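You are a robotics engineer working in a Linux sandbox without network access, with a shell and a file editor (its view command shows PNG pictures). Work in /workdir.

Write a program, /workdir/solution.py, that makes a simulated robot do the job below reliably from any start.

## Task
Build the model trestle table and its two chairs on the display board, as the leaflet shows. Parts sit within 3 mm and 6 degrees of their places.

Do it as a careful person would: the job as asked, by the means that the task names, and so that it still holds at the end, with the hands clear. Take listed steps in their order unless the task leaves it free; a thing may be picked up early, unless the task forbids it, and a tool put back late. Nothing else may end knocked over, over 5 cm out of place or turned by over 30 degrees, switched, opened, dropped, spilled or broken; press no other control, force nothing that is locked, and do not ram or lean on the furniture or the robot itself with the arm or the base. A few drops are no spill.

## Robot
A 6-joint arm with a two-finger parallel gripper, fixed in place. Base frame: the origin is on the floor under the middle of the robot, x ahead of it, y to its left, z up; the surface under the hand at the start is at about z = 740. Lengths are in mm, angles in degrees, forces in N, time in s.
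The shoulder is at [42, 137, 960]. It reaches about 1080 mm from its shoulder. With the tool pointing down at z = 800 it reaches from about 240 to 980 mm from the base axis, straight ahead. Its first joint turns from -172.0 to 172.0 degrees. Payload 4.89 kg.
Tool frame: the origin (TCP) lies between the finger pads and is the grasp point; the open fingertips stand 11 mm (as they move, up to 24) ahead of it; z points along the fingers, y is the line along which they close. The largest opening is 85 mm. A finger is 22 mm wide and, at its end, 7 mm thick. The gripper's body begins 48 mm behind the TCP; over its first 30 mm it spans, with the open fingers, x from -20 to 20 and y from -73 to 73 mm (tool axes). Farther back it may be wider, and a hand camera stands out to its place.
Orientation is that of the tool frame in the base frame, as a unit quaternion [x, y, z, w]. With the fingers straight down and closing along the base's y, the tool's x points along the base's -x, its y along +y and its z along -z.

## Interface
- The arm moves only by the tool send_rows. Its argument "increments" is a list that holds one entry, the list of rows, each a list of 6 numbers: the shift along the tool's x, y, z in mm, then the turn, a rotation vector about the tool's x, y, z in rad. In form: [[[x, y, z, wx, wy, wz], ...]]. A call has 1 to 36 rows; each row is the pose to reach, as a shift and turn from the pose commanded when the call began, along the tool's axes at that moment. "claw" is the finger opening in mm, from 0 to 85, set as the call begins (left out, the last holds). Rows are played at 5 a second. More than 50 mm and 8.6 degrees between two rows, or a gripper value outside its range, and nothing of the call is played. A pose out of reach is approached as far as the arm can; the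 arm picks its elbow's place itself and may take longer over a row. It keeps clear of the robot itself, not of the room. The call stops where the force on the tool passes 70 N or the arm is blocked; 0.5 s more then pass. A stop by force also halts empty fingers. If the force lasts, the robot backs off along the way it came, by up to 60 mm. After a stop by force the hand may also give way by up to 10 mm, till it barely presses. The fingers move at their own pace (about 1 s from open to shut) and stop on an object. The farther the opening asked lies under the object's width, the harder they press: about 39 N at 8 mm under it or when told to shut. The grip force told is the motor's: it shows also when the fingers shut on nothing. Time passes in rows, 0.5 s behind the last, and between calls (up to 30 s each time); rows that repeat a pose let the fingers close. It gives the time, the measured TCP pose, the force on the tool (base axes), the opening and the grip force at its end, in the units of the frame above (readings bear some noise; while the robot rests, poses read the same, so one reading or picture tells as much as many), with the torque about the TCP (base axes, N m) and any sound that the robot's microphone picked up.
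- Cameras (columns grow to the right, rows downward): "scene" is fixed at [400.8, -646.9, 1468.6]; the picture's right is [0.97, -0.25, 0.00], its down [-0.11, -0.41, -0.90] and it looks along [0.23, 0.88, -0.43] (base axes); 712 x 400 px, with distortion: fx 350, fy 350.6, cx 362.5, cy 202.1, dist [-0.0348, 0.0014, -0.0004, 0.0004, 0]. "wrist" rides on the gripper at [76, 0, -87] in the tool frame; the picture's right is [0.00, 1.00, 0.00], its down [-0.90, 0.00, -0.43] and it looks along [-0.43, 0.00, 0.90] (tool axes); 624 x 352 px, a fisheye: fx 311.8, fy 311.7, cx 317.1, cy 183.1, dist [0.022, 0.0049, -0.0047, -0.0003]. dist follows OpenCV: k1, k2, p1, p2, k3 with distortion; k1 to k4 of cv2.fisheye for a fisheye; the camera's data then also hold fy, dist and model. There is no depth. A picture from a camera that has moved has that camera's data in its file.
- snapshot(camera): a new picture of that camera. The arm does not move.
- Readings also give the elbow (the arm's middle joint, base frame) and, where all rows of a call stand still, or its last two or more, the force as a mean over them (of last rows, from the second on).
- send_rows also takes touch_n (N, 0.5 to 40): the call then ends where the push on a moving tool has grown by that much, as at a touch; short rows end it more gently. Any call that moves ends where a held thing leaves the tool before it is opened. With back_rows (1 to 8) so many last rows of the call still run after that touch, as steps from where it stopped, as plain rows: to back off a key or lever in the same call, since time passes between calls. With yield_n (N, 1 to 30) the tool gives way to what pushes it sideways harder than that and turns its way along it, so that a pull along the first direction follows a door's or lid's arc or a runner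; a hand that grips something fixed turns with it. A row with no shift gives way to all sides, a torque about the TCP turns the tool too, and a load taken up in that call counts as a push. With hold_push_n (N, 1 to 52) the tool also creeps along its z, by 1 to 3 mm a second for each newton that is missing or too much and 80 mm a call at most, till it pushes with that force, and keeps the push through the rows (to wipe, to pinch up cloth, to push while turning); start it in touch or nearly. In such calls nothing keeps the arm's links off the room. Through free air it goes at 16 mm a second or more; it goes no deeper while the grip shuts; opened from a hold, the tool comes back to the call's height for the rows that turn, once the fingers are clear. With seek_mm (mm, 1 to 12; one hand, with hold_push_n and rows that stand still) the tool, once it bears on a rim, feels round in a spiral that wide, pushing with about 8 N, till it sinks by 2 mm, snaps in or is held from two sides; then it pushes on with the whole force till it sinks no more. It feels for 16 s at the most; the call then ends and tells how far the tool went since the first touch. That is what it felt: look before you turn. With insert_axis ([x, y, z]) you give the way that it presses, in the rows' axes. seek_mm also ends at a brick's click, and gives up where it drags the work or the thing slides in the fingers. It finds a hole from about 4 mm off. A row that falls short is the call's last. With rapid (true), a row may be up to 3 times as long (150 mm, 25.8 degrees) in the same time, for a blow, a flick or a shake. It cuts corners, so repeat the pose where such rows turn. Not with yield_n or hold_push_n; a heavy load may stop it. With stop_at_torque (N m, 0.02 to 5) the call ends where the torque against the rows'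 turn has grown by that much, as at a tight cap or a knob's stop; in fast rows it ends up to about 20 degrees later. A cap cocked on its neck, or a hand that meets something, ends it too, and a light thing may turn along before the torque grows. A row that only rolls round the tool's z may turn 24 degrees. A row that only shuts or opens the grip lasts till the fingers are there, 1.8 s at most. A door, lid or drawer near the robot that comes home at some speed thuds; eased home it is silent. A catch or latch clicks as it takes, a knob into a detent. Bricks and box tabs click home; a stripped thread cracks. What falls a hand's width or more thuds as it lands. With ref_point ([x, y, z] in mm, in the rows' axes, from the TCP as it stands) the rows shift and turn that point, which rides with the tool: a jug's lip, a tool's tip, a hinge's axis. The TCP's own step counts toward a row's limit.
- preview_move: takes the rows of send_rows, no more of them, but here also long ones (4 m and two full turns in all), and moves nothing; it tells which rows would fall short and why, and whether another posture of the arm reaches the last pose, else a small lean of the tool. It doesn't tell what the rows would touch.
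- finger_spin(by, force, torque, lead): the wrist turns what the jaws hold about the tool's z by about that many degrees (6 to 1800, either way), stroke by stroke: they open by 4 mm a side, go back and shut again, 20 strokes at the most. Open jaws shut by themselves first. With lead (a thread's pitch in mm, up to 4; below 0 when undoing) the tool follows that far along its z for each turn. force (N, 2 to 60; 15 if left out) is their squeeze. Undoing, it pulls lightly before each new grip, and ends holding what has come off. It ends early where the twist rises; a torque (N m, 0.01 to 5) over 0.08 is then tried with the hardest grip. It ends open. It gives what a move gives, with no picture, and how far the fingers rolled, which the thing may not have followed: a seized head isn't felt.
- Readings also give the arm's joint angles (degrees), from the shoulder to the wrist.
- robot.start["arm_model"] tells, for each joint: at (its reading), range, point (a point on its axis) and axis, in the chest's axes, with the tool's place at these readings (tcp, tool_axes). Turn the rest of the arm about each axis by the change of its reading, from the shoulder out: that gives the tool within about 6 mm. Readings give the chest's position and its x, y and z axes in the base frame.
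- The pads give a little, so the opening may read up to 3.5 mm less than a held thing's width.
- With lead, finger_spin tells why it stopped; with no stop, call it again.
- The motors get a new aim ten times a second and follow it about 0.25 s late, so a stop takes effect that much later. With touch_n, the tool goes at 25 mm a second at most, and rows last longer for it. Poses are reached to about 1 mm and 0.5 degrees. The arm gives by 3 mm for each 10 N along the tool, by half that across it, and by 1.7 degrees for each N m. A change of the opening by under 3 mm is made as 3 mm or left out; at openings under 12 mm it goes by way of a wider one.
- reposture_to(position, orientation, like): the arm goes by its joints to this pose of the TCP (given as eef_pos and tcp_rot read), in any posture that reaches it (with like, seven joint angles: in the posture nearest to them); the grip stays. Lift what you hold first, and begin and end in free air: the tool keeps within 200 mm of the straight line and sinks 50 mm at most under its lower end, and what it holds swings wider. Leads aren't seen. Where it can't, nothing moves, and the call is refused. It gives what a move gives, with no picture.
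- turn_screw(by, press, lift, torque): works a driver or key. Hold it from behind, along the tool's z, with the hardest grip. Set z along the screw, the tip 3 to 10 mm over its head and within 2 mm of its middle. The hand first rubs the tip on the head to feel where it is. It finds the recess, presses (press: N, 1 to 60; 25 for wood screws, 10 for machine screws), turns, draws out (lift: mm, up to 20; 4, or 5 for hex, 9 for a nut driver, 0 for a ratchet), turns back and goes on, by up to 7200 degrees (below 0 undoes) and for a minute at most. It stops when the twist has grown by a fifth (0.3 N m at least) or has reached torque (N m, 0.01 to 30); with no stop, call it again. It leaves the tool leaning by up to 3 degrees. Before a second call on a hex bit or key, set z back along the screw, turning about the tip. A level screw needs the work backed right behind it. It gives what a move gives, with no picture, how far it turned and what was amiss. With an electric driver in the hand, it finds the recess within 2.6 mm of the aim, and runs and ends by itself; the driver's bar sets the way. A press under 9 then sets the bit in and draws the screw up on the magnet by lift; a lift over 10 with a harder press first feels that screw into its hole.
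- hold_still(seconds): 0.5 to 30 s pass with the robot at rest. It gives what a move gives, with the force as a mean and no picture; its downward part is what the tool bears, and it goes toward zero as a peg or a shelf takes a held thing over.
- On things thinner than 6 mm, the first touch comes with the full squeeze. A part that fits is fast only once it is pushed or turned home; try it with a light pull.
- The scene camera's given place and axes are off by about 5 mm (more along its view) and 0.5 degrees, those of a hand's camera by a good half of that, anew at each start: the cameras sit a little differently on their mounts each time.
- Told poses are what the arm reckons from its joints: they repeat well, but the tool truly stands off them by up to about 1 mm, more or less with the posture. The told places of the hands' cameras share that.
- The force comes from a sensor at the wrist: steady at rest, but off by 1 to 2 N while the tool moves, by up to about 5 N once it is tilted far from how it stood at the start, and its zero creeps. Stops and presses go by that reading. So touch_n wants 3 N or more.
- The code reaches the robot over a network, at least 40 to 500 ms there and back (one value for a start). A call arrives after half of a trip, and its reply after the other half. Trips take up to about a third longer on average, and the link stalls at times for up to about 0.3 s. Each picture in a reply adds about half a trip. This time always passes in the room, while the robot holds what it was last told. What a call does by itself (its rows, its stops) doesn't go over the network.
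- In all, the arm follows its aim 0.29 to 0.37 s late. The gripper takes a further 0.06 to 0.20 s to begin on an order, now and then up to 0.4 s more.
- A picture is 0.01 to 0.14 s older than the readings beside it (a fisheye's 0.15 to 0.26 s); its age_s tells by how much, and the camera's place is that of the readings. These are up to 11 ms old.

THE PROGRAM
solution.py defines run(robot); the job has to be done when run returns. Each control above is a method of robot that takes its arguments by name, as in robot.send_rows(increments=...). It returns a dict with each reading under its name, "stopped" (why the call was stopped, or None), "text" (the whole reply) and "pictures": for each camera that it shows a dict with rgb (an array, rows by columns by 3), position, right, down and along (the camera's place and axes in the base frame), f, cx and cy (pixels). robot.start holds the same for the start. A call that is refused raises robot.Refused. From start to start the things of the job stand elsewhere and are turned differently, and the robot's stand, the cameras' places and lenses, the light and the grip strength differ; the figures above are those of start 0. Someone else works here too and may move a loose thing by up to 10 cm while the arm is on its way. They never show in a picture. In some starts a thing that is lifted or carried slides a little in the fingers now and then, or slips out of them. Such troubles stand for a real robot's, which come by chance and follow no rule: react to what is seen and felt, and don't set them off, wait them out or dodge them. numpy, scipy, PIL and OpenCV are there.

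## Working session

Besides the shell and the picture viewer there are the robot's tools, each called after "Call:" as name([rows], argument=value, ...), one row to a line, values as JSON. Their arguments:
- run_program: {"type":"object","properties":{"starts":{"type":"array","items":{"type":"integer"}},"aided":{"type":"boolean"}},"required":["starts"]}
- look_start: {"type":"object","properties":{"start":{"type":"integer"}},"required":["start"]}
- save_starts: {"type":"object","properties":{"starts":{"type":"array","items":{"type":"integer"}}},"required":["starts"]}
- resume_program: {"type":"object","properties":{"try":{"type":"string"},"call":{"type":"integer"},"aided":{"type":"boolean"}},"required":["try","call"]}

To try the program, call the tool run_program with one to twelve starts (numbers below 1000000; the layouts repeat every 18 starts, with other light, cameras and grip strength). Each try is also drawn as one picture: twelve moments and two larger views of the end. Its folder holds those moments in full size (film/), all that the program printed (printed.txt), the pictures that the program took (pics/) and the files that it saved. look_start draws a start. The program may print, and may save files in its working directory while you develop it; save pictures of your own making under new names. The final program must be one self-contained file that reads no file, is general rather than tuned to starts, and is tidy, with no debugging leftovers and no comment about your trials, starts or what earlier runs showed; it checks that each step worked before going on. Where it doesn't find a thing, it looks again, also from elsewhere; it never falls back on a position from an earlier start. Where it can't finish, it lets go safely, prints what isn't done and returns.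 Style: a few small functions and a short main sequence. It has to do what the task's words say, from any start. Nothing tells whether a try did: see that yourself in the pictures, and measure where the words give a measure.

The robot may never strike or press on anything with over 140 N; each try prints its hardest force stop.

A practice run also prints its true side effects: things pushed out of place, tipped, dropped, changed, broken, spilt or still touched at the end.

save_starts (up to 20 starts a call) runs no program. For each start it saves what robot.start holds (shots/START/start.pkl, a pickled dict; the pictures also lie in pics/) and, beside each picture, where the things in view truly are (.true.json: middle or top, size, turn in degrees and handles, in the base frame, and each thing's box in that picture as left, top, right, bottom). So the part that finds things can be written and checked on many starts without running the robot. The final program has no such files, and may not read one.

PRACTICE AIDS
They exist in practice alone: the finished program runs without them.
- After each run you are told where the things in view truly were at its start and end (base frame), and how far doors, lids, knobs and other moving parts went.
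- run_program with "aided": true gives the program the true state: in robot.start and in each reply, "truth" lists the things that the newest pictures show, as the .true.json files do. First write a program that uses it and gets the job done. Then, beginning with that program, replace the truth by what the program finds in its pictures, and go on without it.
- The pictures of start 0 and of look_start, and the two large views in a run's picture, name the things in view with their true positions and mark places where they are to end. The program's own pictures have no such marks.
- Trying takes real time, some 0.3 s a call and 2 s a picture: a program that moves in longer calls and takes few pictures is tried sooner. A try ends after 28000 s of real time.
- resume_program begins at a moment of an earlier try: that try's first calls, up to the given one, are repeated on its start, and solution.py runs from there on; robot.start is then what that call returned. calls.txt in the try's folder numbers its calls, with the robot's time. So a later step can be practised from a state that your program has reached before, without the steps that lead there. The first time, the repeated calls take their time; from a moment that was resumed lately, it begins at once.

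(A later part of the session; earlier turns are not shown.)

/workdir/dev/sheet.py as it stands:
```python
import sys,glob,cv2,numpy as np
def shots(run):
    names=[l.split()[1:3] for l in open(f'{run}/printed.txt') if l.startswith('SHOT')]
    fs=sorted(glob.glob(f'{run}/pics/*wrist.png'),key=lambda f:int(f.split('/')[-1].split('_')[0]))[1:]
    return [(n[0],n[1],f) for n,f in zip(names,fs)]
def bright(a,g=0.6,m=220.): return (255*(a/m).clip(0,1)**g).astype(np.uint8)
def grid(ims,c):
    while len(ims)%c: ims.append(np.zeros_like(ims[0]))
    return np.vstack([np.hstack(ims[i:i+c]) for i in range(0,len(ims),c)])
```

```bash
cd /workdir && cat src/65_scene.py src/70_plan.py
```

```text
# ---------------------------------------------------------------- the bench and what lies on it

PLAN = grid((-720, -440), (720, 440), 2.5)      # the bench's plane round the board, in the board's frame


@dataclass(eq=False)
class Part:
    kind: str
    pose: np.ndarray
    score: float = 0.0
    built: bool = False

    @property
    def shape(self):
        return SHAPES[self.kind]

    @property
    def middle(self):
        return apply(self.pose, self.shape.middle)


def mosaic(views, points, image_of):
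    """The median, over the views that see them, of an image's values at a grid of points."""
    layers = [np.ma.array(values, mask=np.broadcast_to(~view.sees(points).T, values.T.shape).T)
              for view in views for values in [view.sample(image_of(view), points)]]
    return np.ma.median(np.ma.stack(layers), 0).filled(np.nan)


def longest_run(flags):
    """The first and last index of the longest run of true flags."""
    gaps = np.r_[-1, np.flatnonzero(~flags), len(flags)]
    k = np.diff(gaps).argmax()
    return gaps[k] + 1, gaps[k + 1] - 1


def redness(hues):
    """Above zero for the kit's wood and leather; the hues are counted from the bench's."""
    return hues @ [1, 0.3] - 0.055


class Scene:
    """The board, the bench's outline, the leaflet, the parts and whatever else the fingers have met."""

    def __init__(self, board, views):
        self.board, self.parts, self.fixtures = board, [], [(BOARD, board)]
        hues = mosaic(views, apply(board, PLAN), lambda view: view.hues)
        beside = (abs(PLAN[..., :2]) < [450, 220]).all(2) & (hues[..., 1] < -0.2)
        views[0].camera.tint = np.median(hues[beside], 0)
        hues -= views[0].camera.tint
        front, back = longest_run((redness(hues) > 0).mean(1) < 0.6)
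        left, right = longest_run((abs(hues[front:back]) < [0.05, 0.09]).all(2).mean(0) > 0.08)
        self.low, self.high = PLAN[front, left + 8, :2], PLAN[back, right - 9, :2]
        on_bench = ((PLAN[..., :2] > self.low + 8) & (PLAN[..., :2] < self.high - 8)).all(2)
        self.add_leaflet(on_bench & (hues[..., 1] > 0.22) & (abs(PLAN[..., :2]) > BOARD.high[:2] + 20).any(2))

    def add_leaflet(self, white):
        """It stands behind the board and leans back from its lower edge."""
        white = cv2.morphologyEx(np.uint8(white), cv2.MORPH_OPEN, np.ones((5, 5)))
        labels = cv2.connectedComponents(white)[1]
        sizes = np.bincount(labels.ravel(), white.ravel())
        if sizes.max() > 1500:
            points = PLAN[labels == sizes.argmax()]
            left, right = (points[np.argmin(points @ [0.45 * side, 1, 0])] for side in (1, -1))
            self.fixtures.append((LEAFLET, self.board @ shift(*(left + right) / 2) @ turn(Z, heading(right - left))))

    def bodies(self, *without):
        return self.fixtures + [(part.shape, part.pose) for part in self.parts if part not in without]

    def wood(self, view):
        """For each pixel 1 where it shows a part, -1 where it doesn't, and 0 where colour can't tell."""
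        if view.wood is None:
            frame = grid(self.low, self.high + 1, 4)
            outline = np.vstack([frame[0], frame[:, -1], frame[-1, ::-1], frame[::-1, 0]])
            known = cv2.fillPoly(0 * view.clear, [np.int32(view.pixels(apply(self.board, outline)))], 1) & view.clear
            known &= 1 - view.cover([apply(pose, shape.corners[[0, 1, 2, 3, -4, -3, -2, -1]])
                                     for shape, pose in self.fixtures if shape is LEAFLET])
            view.wood = np.float32(np.tanh(redness(view.hues - view.camera.tint) / 0.025) * known)
        return view.wood


# ---------------------------------------------------------------- finding parts

VOXEL = 3.0


def probes(kind, pose):
    """Forty points in the wood of a part at this pose, then forty in the air beside them."""
    shape, random = SHAPES[kind], np.random.default_rng(0)
    points = random.uniform(shape.low, shape.high, (1000, 3))
    inside = apply(pose, points[shape.distance(points)[:, shape.tones == WOOD].min(1) < -0.5][:40])
    points = inside[random.integers(40, size=1500)] + random.uniform(-20, 20, (1500, 3)) * [1, 1, 0]
    corners = apply(pose, shape.corners)
    distance = np.maximum(corners.min(0) - points, points - corners.max(0))[:, :2].max(1)
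    return np.vstack([inside, points[(distance > 4.5) & (distance < 9)][:40]])


def resting(kind, rotation, level=0.0):
    """The pose of a part turned so, with its middle over the origin and its lowest corner at this level."""
    shape = SHAPES[kind]
    return shift(*-apply(rotation, shape.middle)[:2], level - apply(rotation, shape.corners)[:, 2].min()) @ rotation


def occupancy(scene, views, low, high):
    """Voxels over a rectangle of the bench: toward 1 where all views show wood, toward -1 where any doesn't."""
    volume, masks = [], []
    for view in views:
        size = 2 * int(7 * view.focal[0] / (view.eye[2] - BENCH_Z)) + 1
        disc = cv2.getStructuringElement(cv2.MORPH_ELLIPSE, (size, size))
        sure = np.float32(cv2.blur(scene.wood(view), (3, 3)) > 0.5)
        whole = cv2.morphologyEx(cv2.dilate(sure, np.ones((3, 3))), cv2.MORPH_CLOSE, disc)
        masks.append(np.where(scene.wood(view), 0.6 * sure + 1.4 * whole - 1, 0))
    for z in np.arange(0, 84, VOXEL):
        points = apply(scene.board, grid(low, high, VOXEL, z))
        values = np.array([view.sample(mask, points) for view, mask in zip(views, masks)])
        volume.append(np.clip(np.minimum(values, 2 * values).sum(0) / ((values != 0).sum(0) + 0.1), -1, 1))
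    return np.float32(volume)


def guesses(scene, views, low, high, kinds):
    """Parts, in each way that they can lie, where their wood fills occupied voxels and has free ones round it."""
    volume = occupancy(scene, views, low, high)
    _, rows, columns = volume.shape
    occupied = [np.flatnonzero(layer > 0) for layer in volume]
    for kind in kinds:
        for (rotation, oddness), level in product(RESTS[kind], (0, 4) if kind == 'splat' else (0, 12)):
            rest = resting(kind, rotation, level)
            points = probes(kind, rest)
            best, yaws = np.zeros((2, rows * columns), np.float32)
            for yaw in np.linspace(0, 180, int(np.hypot(*points.T[:2]).max() * 0.6), endpoint=False):
                cells = np.int32(np.round(apply(turn(Z, yaw), points) / VOXEL))
                offsets = cells @ [1, columns, rows * columns]
                places = occupied[cells[0, 2]] - cells[0, :2] @ [1, columns]
                places = places[(places >= 0) & (places < best.size)]
                places = places[volume.take(places[:, None] + offsets[1:9], mode='clip').sum(1) > 0]
                values = volume.take(places[:, None] + offsets, mode='clip').reshape(-1, 2, 40)
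                scores = (values.sum(2) / (0.75 * (values != 0).sum(2) + 10)) @ [1, -1]
                better = scores > best[places]
                best[places[better]], yaws[places[better]] = scores[better], yaw
            peaks = best == cv2.dilate(best.reshape(rows, columns), np.ones((9, 9))).ravel()
            for place in np.flatnonzero(peaks & (best > 1.0)):
                spot = shift(*low + VOXEL * np.array([place % columns, place // columns]))
                yield Part(kind, scene.board @ spot @ turn(Z, yaws[place]) @ rest, best[place] - oddness)


def likeness(scene, part, views, others):
    """The area (mm2) of unexplained wood, holes and pale pegs that the part accounts for, and its whole area."""
    gain, area, pitch = 0.0, 0.0, 2.5 if part.kind == 'plank' else 1.4
    for view in views:
        sight = unit(part.middle - view.eye)
        across = unit(np.cross(part.pose[:3, 0] + 1e-6, sight))
        axes = np.array([np.cross(sight, across), across, sight])
        corners = (apply(part.pose, part.shape.corners) - view.eye) @ axes.T
        distance = corners[:, 2].mean()
        corners *= distance / corners[:, 2:]
        rays = unit(grid(corners.min(0), corners.max(0), pitch, distance).reshape(-1, 3) @ axes)
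        depth, tone, _ = cast([(part.shape, part.pose)], view.eye, rays)
        rays, depth, tone = (a[tone != BENCH] for a in (rays, depth, tone))
        other_depth, other_tone, _ = cast(others, view.eye, rays)
        wood, grey = (view.sample(image, view.eye + rays) for image in (scene.wood(view), view.grey))
        shown = (depth < other_depth) & (wood != 0)
        if (shown & (tone == WOOD)).any():
            darkness = np.log((np.median(grey[shown & (tone == WOOD)]) + 5) / (grey + 5))
            wood = np.where(other_tone == WOOD, np.minimum(wood, 0), wood)
            worth = np.select([tone == PALE, tone == HOLE], [np.minimum(-wood, 0), 1 + 8 * (darkness.clip(0, 0.8) - 0.4)], wood)
            gain, area = gain + worth[shown].sum(), area + shown.sum()
    return np.array([gain, area]) * pitch ** 2 / len(views)


def nearest_views(views, point, count=4):
    return sorted((view for view in views if view.sees(point)), key=lambda view: np.linalg.norm(view.eye - point))[:count]


def nearby(bodies, part, reach=70):
    """The bodies that come so close to the part."""
    span = np.linalg.norm(part.shape.high - part.shape.middle) + reach
    return [(shape, pose) for shape, pose in bodies if box_distance(shape, pose, part.middle) < span]


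def box_distance(shape, pose, points):
    local = apply(inv(pose), points)
    return np.maximum(shape.low - local, local - shape.high).max(-1)


def best_fit(scene, rivals, views, others):
    """Of several readings of one thing the one that the pictures bear out best, fitted; None if none does."""
    others, fits, tried = nearby(others, rivals[0]), [], []
    gains = np.array([likeness(scene, part, views, others)[0] for part in rivals])
    for rival in [rivals[k] for k in np.argsort(-gains) if gains[k] > max(50, 0.25 * gains.max())]:
        if len(tried) == 7 or tried.count(rival.kind) == 2:
            continue
        tried.append(rival.kind)
        pose, quality = refine(rival.shape, rival.pose, views, (4, 4, 4, 4, 6, 6), others, (6, 3))
        for flip in [np.eye(4)] + LOOKALIKES.get(rival.kind, []) * int(quality > 0.25):
            twin = Part(rival.kind, *refine(rival.shape, pose @ flip, views, (2, 2, 2, 4, 4, 4), others, (3,)))
            gain, area = likeness(scene, twin, views, others)
            print('     ', twin.kind, round(tilt(twin.pose)), round(rival.score, 2), round(gain), round(area), round(twin.score, 2)) if DEBUG else 0
            if gain > max(150, 0.25 * area) and twin.score > 0.33:
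                fits.append((gain * twin.score, twin))
    return max(fits, key=lambda fit: fit[0], default=(0, None))[1]


def detect(scene, views, low, high, kinds, others):
    """The parts that the views show within a rectangle of the bench, apart from the others that are known."""
    pool, found = sorted(guesses(scene, views, low, high, kinds), key=lambda part: -part.score), []
    middles = np.array([part.middle for part in pool]).reshape(-1, 3)
    covers = np.array([covered(part.shape, part.pose, middles) for part in pool])
    left = np.ones(len(pool), bool)
    for shape, pose in others:
        left &= ~covered(shape, pose, middles) | (shape is BOARD)
    while left.any():
        lead = left.argmax()
        rivals = [pool[k] for k in np.flatnonzero(left & (covers[lead] | covers[:, lead]))]
        rivals = [part for k, part in enumerate(rivals) if sum(part.kind == ahead.kind for ahead in rivals[:k]) < 3]
        near = nearest_views(views, middles[lead])
        part = best_fit(scene, rivals, near, others + [(part.shape, part.pose) for part in found]) if near else None
        print('  ->', part and (part.kind, part.middle.round())) if DEBUG else 0
        found += [part] if part else []
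        left &= ~(covered(part.shape, part.pose, middles) if part else covers[lead])
        left[lead] = False
    return found


def covered(shape, pose, points):
    """Which points lie in, over or under a body's box."""
    return box_distance(shape, pose, points * [1, 1, 0] + apply(pose, shape.middle) * Z) < 5


# ---------------------------------------------------------------- choosing a grip

class Relief:
    """How high things stand on the bench, on a 1 mm grid, widened by several safety margins."""
    MARGINS = (2, 4, 9, 20)
    LOW, SIZE = np.array([-900, -600]), np.array([1800, 1200])

    def __init__(self, scene, bodies):
        self.to_grid = shift(*-self.LOW) @ inv(scene.board)
        top = np.full(self.SIZE[::-1], 300, np.float32)
        for beyond, height in ((130, 70), (50, 0)):
            (left, _), (right, back) = np.int32([scene.low - self.LOW - beyond, scene.high - self.LOW + beyond])
            top[:back - beyond, max(left, 0):right] = height
        solids = [apply(self.to_grid @ pose, corners) for shape, pose in bodies for corners in shape.rings]
        for corners in sorted(solids, key=lambda corners: corners[:, 2].max()):
            cv2.fillConvexPoly(top, cv2.convexHull(np.int32(16 * corners[:, :2])), max(0.0, corners[:, 2].max()), shift=4)
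        self.layers = np.array([cv2.dilate(top, np.ones((2 * margin - 1,) * 2)) for margin in self.MARGINS])

    def rise(self, pose, points, margin):
        """How far the points must be raised to be clear; margin is an index, for all of them or for each."""
        points = apply(self.to_grid @ pose, points)
        x, y = np.clip(np.int32(points[:, :2] + 0.5), 0, self.SIZE - 1).T
        return (self.layers[margin, y, x] - points[:, 2] + 3 * (margin > 0)).max()


@lru_cache(maxsize=None)
def sweep(shut, opening):
    """Points of the hand as it comes in open and shuts, and the margin that each needs."""
    points = np.vstack([hand_shape(shut).points] + [hand_shape(opening).points - back * Z for back in (0, 15, 35)])
    points = points[points[:, 2] > -260]
    return points, np.int32(points[:, 2] < -30)


@dataclass
class Plan:
    grip: np.ndarray           # the tool in the part's frame
    width: float
    opening: float
    cost: float
    goal: np.ndarray = None    # where the part goes
    short: float = 0.0         # how far above that the fingers have to let go


def grips(part):
    """All the ways to take the part as it lies, whether or not there is room."""
    for axis, middle, size, cost in HANDLES[part.kind]:
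        closing, size = np.eye(3)[axis], np.array(size)
        face = np.array(list(product(np.linspace(-0.45, 0.45, 10), repeat=3))) * size * (1 - closing)
        for angle in range(0, 360, 5):
            ahead = apply(turn(closing, angle), Y if axis == 2 else -Z)
            if (part.pose[:3, :3] @ ahead)[2] > -0.5:
                continue
            across, extent = np.cross(closing, ahead), min(abs(ahead) @ size / 2, 16)
            for bite in np.arange(3 - extent, extent + 2.1, 1.0 if extent < 7 else 2.0):
                area = np.mean((abs(face @ across) < 11) & (face @ ahead < bite)) * size.prod() / size[axis]
                for side in BOTH * int(area > 45):
                    grip = shift(*middle + ahead * (bite - tip_reach(size[axis])))
                    grip[:3, :3] = np.transpose([side * across, side * closing, ahead])
                    yield Plan(grip, size[axis], 0, cost + 250 / area)


def strain(tool, lift):
    """A cost for the arm's posture at this pose and so far above it; infinite out of reach."""
    (low, roll), (high, _) = posture(tool), posture(shift(z=lift) @ tool)
    if max(low, high) > 812 or low < 300 or abs(roll) > 150:
        return np.inf
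    return tilt(tool @ turn(X, 180)) / 20 + (roll / 130) ** 2 + max(0, low - 795) / 15


def picks(part, relief):
    """The grips that the arm can reach and that leave room for the hand, best first."""
    plans = []
    for plan in grips(part):
        tool = part.pose @ plan.grip
        cost = plan.cost + strain(tool, 20)
        for play in (14, 8) if np.isfinite(cost) else ():
            opening = min(85, plan.width + play)
            points, margin = sweep(round(plan.width), round(opening))
            if relief.rise(tool, points, margin) < -1.2:
                tight = (play < 14) + 0.7 * (relief.rise(tool, points, margin + 1) > 3)
                plans.append(Plan(plan.grip, plan.width, opening, cost + tight))
                break
    return sorted(plans, key=lambda plan: plan.cost)


def plan_move(part, plans, goals, relief, spare):
    """The best of the plans for one of the goals (pose, cost), with the fingers stopping up to spare mm short."""
    best = None
    for plan, (goal, cost) in product(plans, goals):
        if best is None or plan.cost + cost < best.cost:
            tool = goal @ plan.grip
            cost += plan.cost + strain(tool, SINK[part.kind] + 20)
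            if cost < (best.cost if best else np.inf):
                points, margin = sweep(round(plan.width), round(plan.width + RELEASE))
                short = max(0.0, relief.rise(tool, points, margin) + 1)
                cost += 0.4 * short + 0.5 * (relief.rise(tool, points, margin + 1) > 3 + short)
                if short <= spare and cost < (best.cost if best else np.inf):
                    best = Plan(plan.grip, plan.width, plan.opening, cost, goal, short)
    return best


RELEASE = 7.0


# ---------------------------------------------------------------- the leaflet's steps

@dataclass(eq=False)
class Step:
    """One part's place: on the board or one earlier part, or else across two earlier parts."""
    kind: str
    offset: np.ndarray
    on: tuple = ()
    part: Part = None

    def goal(self, board):
        """The upright pose for the part, from where the parts under it truly stand."""
        poses = [step.part.pose @ self.offset for step in self.on] or [board @ self.offset]
        if len(poses) == 1:
            return shift(*poses[0][:3, 3]) @ turn(Z, heading(poses[0][:3, 0]))
        return shift(*(poses[0] + poses[1])[:3, 3] / 2) @ turn(Z, heading((poses[1] - poses[0])[:3, 3]))

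    def goals(self, board):
        return [(self.goal(board) @ turn(Z, flip), 0.0) for flip in ((0,) if self.kind == 'frame' else (0, 180))]


def leaflet_steps():
    def each(kind, offset, under):
        return [Step(kind, offset, (step,)) for step in under]

    frames = [Step('frame', shift(58 * side, 74.8, DECK - 5)) for side in BOTH]
    splats = each('splat', shift(0, 21.15, 49), frames)
    feet = [Step('foot', shift(78 * side, TABLE_Y, DECK) @ turn(Z, 90)) for side in BOTH]
    lowers = each('lower', shift(z=12), feet)
    uppers = each('upper', shift(z=38.2), lowers)
    bearers = each('bearer', shift(z=29.7), uppers)
    return (frames + each('seat', shift(0, -3.95, 53.5), frames) + splats + each('crest', shift(z=57.5), splats)
            + feet + lowers + [Step('stretcher', shift(z=29.8), tuple(lowers))] + uppers + bearers
            + [Step('plank', shift(46.2 * k, 0, 8.6), tuple(bearers)) for k in (0, 1, -1)])
```

```bash
cd /workdir; for f in lib.py data.py t2.py t6.py all6.sh t11.py truth.py exp_head.py e3.py show_run.py; do echo "--- $f"; cat dev/$f; done; ls runs
```

```text
--- lib.py
import sys,os,json,glob,time,pickle
sys.path.insert(0,'/workdir/dev')
from geo import load
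from sheet import shots,bright,grid as tile
for f in sorted(os.path.relpath(q,'/workdir') for q in glob.glob('/workdir/src/*.py')):
    exec(compile(open('/workdir/'+f).read(),f,'exec'))
DEBUG=0
np.set_printoptions(precision=2,suppress=True,linewidth=160)
def draw(view,items,box=None,s=3,flip=True):
    """items: list of (shape,pose,others)"""
    a=bright(view.rgb[:,:,::-1]); es=[]
    for shape,pose,others in items:
        es.append((Edges(view,shape,pose,others,3),pose))
    if box is None:
        P=np.vstack([view.pixels(apply(p,sh.corners)) for sh,p,_ in items]); c=(P.min(0)+P.max(0))/2
        box=(c[0],c[1],200,150)
    elif len(box)==2:
        P=np.vstack([view.pixels(apply(p,sh.corners)) for sh,p,_ in items]); c=(P.min(0)+P.max(0))/2
        box=(c[0],c[1],*box)
    u,v,w,h=box; k=-s if flip else s
    M=np.array([[k,0,s*w/2-k*u],[0,k,s*h/2-k*v]],float)
    a=cv2.warpAffine(a,M,(int(w*s),int(h*s)),flags=cv2.INTER_CUBIC)
    for e,pose in es:
        m,wt=e.match(inv(view.pose)@pose,1.)
        for q,ww,t in zip(e.origin@M[:,:2].T+M[:,2],wt,e.trust):
            cv2.circle(a,(int(q[0]*16),int(q[1]*16)),16,(0,255,0) if ww/t>0.3 else (0,0,255),-1,cv2.LINE_AA,4)
    return a
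--- data.py
from lib import *
def rundir(i): return '/workdir/runs/008_start5' if i==5 else glob.glob(f'/workdir/runs/0[01][09]_start{i}')[0]
CAL=pickle.load(open('/workdir/dev/cal18.pkl','rb'))
def data(i):
    d=rundir(i); board,corr=CAL[i]; cam=Camera(); cam.correction=corr
    fs=sorted(glob.glob(d+'/pics/*_wrist.png'))[-17:]
    return board,[View(load(f),85,cam) for f in fs]
--- t2.py
from data import *
def fit(board,views,corr):
    values, slack = np.r_[untwist(corr),np.zeros(6)], np.array([5, 5, 5, 0.01, 0.01, 0.01, 10, 10, 5, 0.002, 0.002, 0.1])
    for reach in (5, 3):
        for view in views: view.pose = view.told @ twist(values[:6])
        edges = [Edges(view, BOARD, board @ twist(values[6:]), [], reach) for view in views]
        values = solve(edges, lambda v: [inv(view.told @ twist(v[:6])) @ board @ twist(v[6:]) for view in views],
                       values, slack, np.geomspace(0.6 * reach, 0.25 * reach, 4))
    for view in views: view.pose = view.told @ twist(values[:6])
    return board@twist(values[6:]),twist(values[:6])
out={}
for i in range(18):
    board,corr,views=raw(i); t=time.time()
    b,c=fit(board,views,corr); out[i]=(b,c)
    print(i,untwist(c)*[1,1,1,57.3,57.3,57.3],b[:3,3],round(heading(b[:3,0]),2),b[:2,2]*57.3,round(time.time()-t,1))
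    if i in (5,17):
        for v in views:
            p,q=refine(BOARD,b,[v],(5,5,5,.01,.01,2),reaches=(4,3)); print('   ',untwist(inv(b)@p)*[1,1,1,57.3,57.3,57.3],round(q,2))
pickle.dump(out,open('/workdir/dev/cal18.pkl','wb'))
--- t6.py
import lib
from data import *
from truth import truth
lib.DEBUG=int(os.environ.get('DEBUG',0))
res={}
for i in map(int,sys.argv[1:]):
    board,views=data(i); views=views[7:]; t=time.time()
    sc=Scene(board,views); t1=time.time()-t
    parts=detect(sc,views,sc.low,sc.high,list(SHAPES),sc.fixtures); sc.parts=parts
    print(i,sc.low,len(parts),'t',round(time.time()-t,1), 'minq',round(min(p.score for p in parts),2))
    left=list(parts)
    for x in truth(i):
        p=min(left,key=lambda p:np.linalg.norm(p.middle-x['centre'])); d=np.linalg.norm(p.middle-x['centre'])
        ax=p.pose[:3,1] if x['kind'] in('foot','lower','upper','bearer') else p.pose[:3,0]
        per=360 if x['kind']=='frame' else 180
        dy=(heading(ax)-x['yaw']+per/2)%per-per/2
        if d<15: left.remove(p)
        if d>4 or p.kind!=x['kind'] or (abs(dy)>5 and x['tilt']<45) or abs(tilt(p.pose)-x['tilt'])>10: print('   ',x['kind'],x['centre'],x['tilt'],'->',p.kind,round(d),'dyaw',round(dy),'tilt',round(tilt(p.pose)),round(p.score,2))
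    if sorted(p.kind for p in left)!=['plank']*3+['stretcher']: print('    extra',[(p.kind,apply(inv(board),p.middle).round(),round(p.score,2)) for p in left if p.kind not in('plank','stretcher')],len(left))
    pickle.dump([(p.kind,p.pose,p.score) for p in parts],open(f'/tmp/parts{i}.pkl','wb'))
--- all6.sh
cd /workdir/dev; export OMP_NUM_THREADS=1 OPENBLAS_NUM_THREADS=1; (python t6.py 0 1 2 3 4 5 6 7 8 > /tmp/a.txt & python t6.py 9 10 11 12 13 14 15 16 17 > /tmp/b.txt; wait); cat /tmp/a.txt /tmp/b.txt | sed 's/np.float64//g; s/array//g; s/\.0,/,/g' | cut -c1-200 | head -70
--- t11.py
from data import *
print([round(posture(pointing([600,400,800],bearing([600,400])+d))[1]) for d in (0,40,-40)])
for i in map(int,sys.argv[1:]):
    board,views=data(i); sc=Scene(board,views[7:]); t=time.time()
    sc.parts=[Part(*p) for p in pickle.load(open(f'parts/parts{i}.pkl','rb'))]
    for p in sc.parts:
        if tilt(p.pose)<6 or p.kind in('bearer','stretcher') and abs(p.pose[2,0])<.05 and tilt(p.pose)<15:
            z=p.middle[2]-p.shape.middle[2]-740; z=0 if z<2.5 else 4 if p.kind=='splat' else 12 if z>9.5 else z
            if p.kind not in('splat','bearer','plank','stretcher'): z=0
            p.pose=shift(*p.pose[:2,3],740+z)@turn(Z,heading(p.pose[:3,0]))
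    out=[]
    for st in leaflet_steps():
        opts=[]
        for p in sc.parts:
            if p.kind==st.kind and not p.built:
                R=Relief(sc,sc.bodies(p)); P=picks(p,R); opts.append((plan_move(p,P,st.goals(board),R,5 if st.kind=='plank' else 0),p,P))
        if not opts: out.append(f'{st.kind}:MISSING'); p=Part(st.kind,np.eye(4)); sc.parts.append(p); pl=None
        else:
            pl,p,P=min(opts,key=lambda o:o[0].cost if o[0] else 1e3-len(o[2]))
            if pl is None: out.append(f'{st.kind}:NONE({len(P)} picks, r={np.linalg.norm((p.middle-SHOULDER)[:2]):.0f}, tilt {tilt(p.pose):.0f})')
            else:
                a,b=[round(tilt(q@pl.grip@turn(X,180))) for q in (p.pose,pl.goal)]
                if max(a,b)>6 or pl.cost>4.2 and st.kind!='plank' or pl.cost>6: out.append(f'{st.kind}:c{pl.cost:.1f} w{pl.width:.0f}+{pl.opening-pl.width:.0f} lean{a}/{b}'+(f' x{pl.grip[0,3]:.0f}' if st.kind in('plank','bearer','foot') else ''))
        p.pose=st.goal(board); p.built=True; st.part=p
    print(i,round(time.time()-t),'; '.join(out),flush=True)
--- truth.py
import json,numpy as np
SHORT={'table foot':'foot','lower arch':'lower','upper arch':'upper','table bearer':'bearer','chair frame':'frame','chair splat':'splat','crest rail':'crest','leather seat':'seat','table plank':'plank','table stretcher':'stretcher'}
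def truth(i):
    seen={}
    for c in ['scene','wrist']:
        for x in json.load(open(f'/workdir/shots/{i%18}/pics/000_{c}.true.json'))['things']: seen[(x['name'],tuple(x['centre']))]=x
    return [dict(x,kind=SHORT[x['name']]) for k,x in sorted(seen.items())]
--- exp_head.py

np.set_printoptions(precision=2,suppress=True,linewidth=160)
DOWN=turn(Y,180)
def P(x,y,z,yaw): return shift(x,y,z)@turn(Z,yaw)
def tw(T): return untwist(T)*[1,1,1,57.3,57.3,57.3]
def log(a,tag): print(tag,a.pose[:3,3],'F',a.force,'T',a.reply['ft_torque'],'w',a.width,a.reply['gripper_force'],a.stopped, a.reply.get('sound',''))
C5=twist([-4.2,0.96,-0.81,*np.radians([-0.16,-0.16,0.08])])
REST=(3,3,.3,.1,.1,3)
--- e3.py
class Trouble(Exception): pass
def run(robot):
    import pickle
    a=Arm(robot)
    board=find_board(a); board,views=calibrate(a,board); views2=survey(a,board)
    pickle.dump((board,a.correction,len(views),len(views2)),open('cal.pkl','wb'))
--- show_run.py
import sys,glob,cv2,numpy as np
sys.path.insert(0,'/workdir/dev')
from sheet import grid,bright
fs=sorted(glob.glob(sys.argv[1]+'/pics/*_wrist.png'))
a,b=int(sys.argv[2]),int(sys.argv[3])
ims=[cv2.imread(f)[::-1,::-1].copy() for f in fs[a:b]]
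for im,f in zip(ims,fs[a:b]): cv2.putText(im,f.split('/')[-1][:3],(5,20),0,0.6,(255,255,255),2)
cv2.imwrite('/tmp/o.png',grid(ims,int(sys.argv[4]) if len(sys.argv)>4 else 3))
002_start1
003_start5
004_start5
005_start5
006_start5
007_start5
008_start5
009_start0
009_start1
009_start2
009_start3
009_start4
009_start6
009_start7
009_start8
009_start9
010_start10
010_start11
010_start12
010_start13
010_start14
010_start15
010_start16
010_start17
```

View /workdir/start0/pics/000_scene.png

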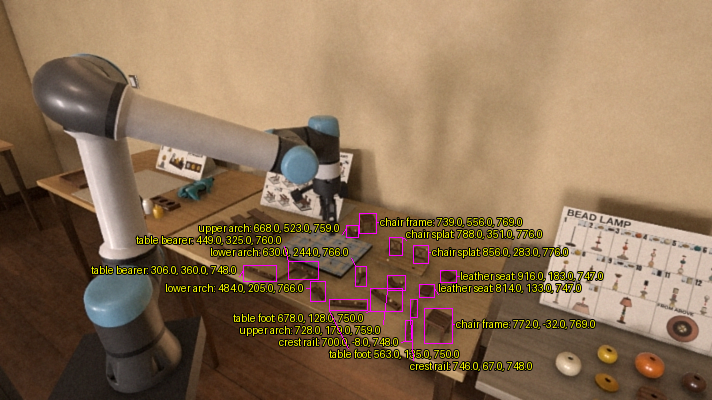

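```bash
cd /workdir && python dev/show_run.py runs/010_start13 7 19 3 && ls runs/010_start13 runs/010_start13/pics | head -40; tail -30 runs/010_start13/printed.txt; head -20 runs/010_start13/calls.txt
```

```text
runs/010_start13:
cal.pkl
calls.txt
film
film.png
pics
printed.txt
solution.py

runs/010_start13/pics:
000_scene.json
000_scene.png
000_wrist.json
000_wrist.png
002_wrist.json
002_wrist.png
005_wrist.json
005_wrist.png
007_wrist.json
007_wrist.png
010_wrist.json
010_wrist.png
012_wrist.json
012_wrist.png
015_wrist.json
015_wrist.png
017_wrist.json
017_wrist.png
020_wrist.json
020_wrist.png
022_wrist.json
022_wrist.png
025_wrist.json
025_wrist.png
028_wrist.json
028_wrist.png
030_wrist.json
030_wrist.png
033_wrist.json
033_wrist.png
calibration [-0.52 -0.69  2.77] [-0.36 -0.11  0.36] [506.2 479.5 740. ] -45.4 [np.float64(0.71), np.float64(0.73), np.float64(0.73), np.float64(0.73), np.float64(0.71), np.float64(0.73), np.float64(0.73)]
1 2.7 s send_rows
2 2.9 s snapshot
3 7.4 s send_rows
4 7.5 s snapshot
5 11.3 s send_rows
6 11.5 s snapshot
7 14.6 s send_rows
8 14.8 s snapshot
9 18.1 s send_rows
10 18.3 s snapshot
11 21.6 s send_rows
12 21.8 s snapshot
13 24.9 s send_rows
14 25.1 s snapshot
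15 29.0 s send_rows
16 29.2 s snapshot
17 33.9 s send_rows
18 34.1 s snapshot
19 37.0 s send_rows
20 37.3 s snapshot
```

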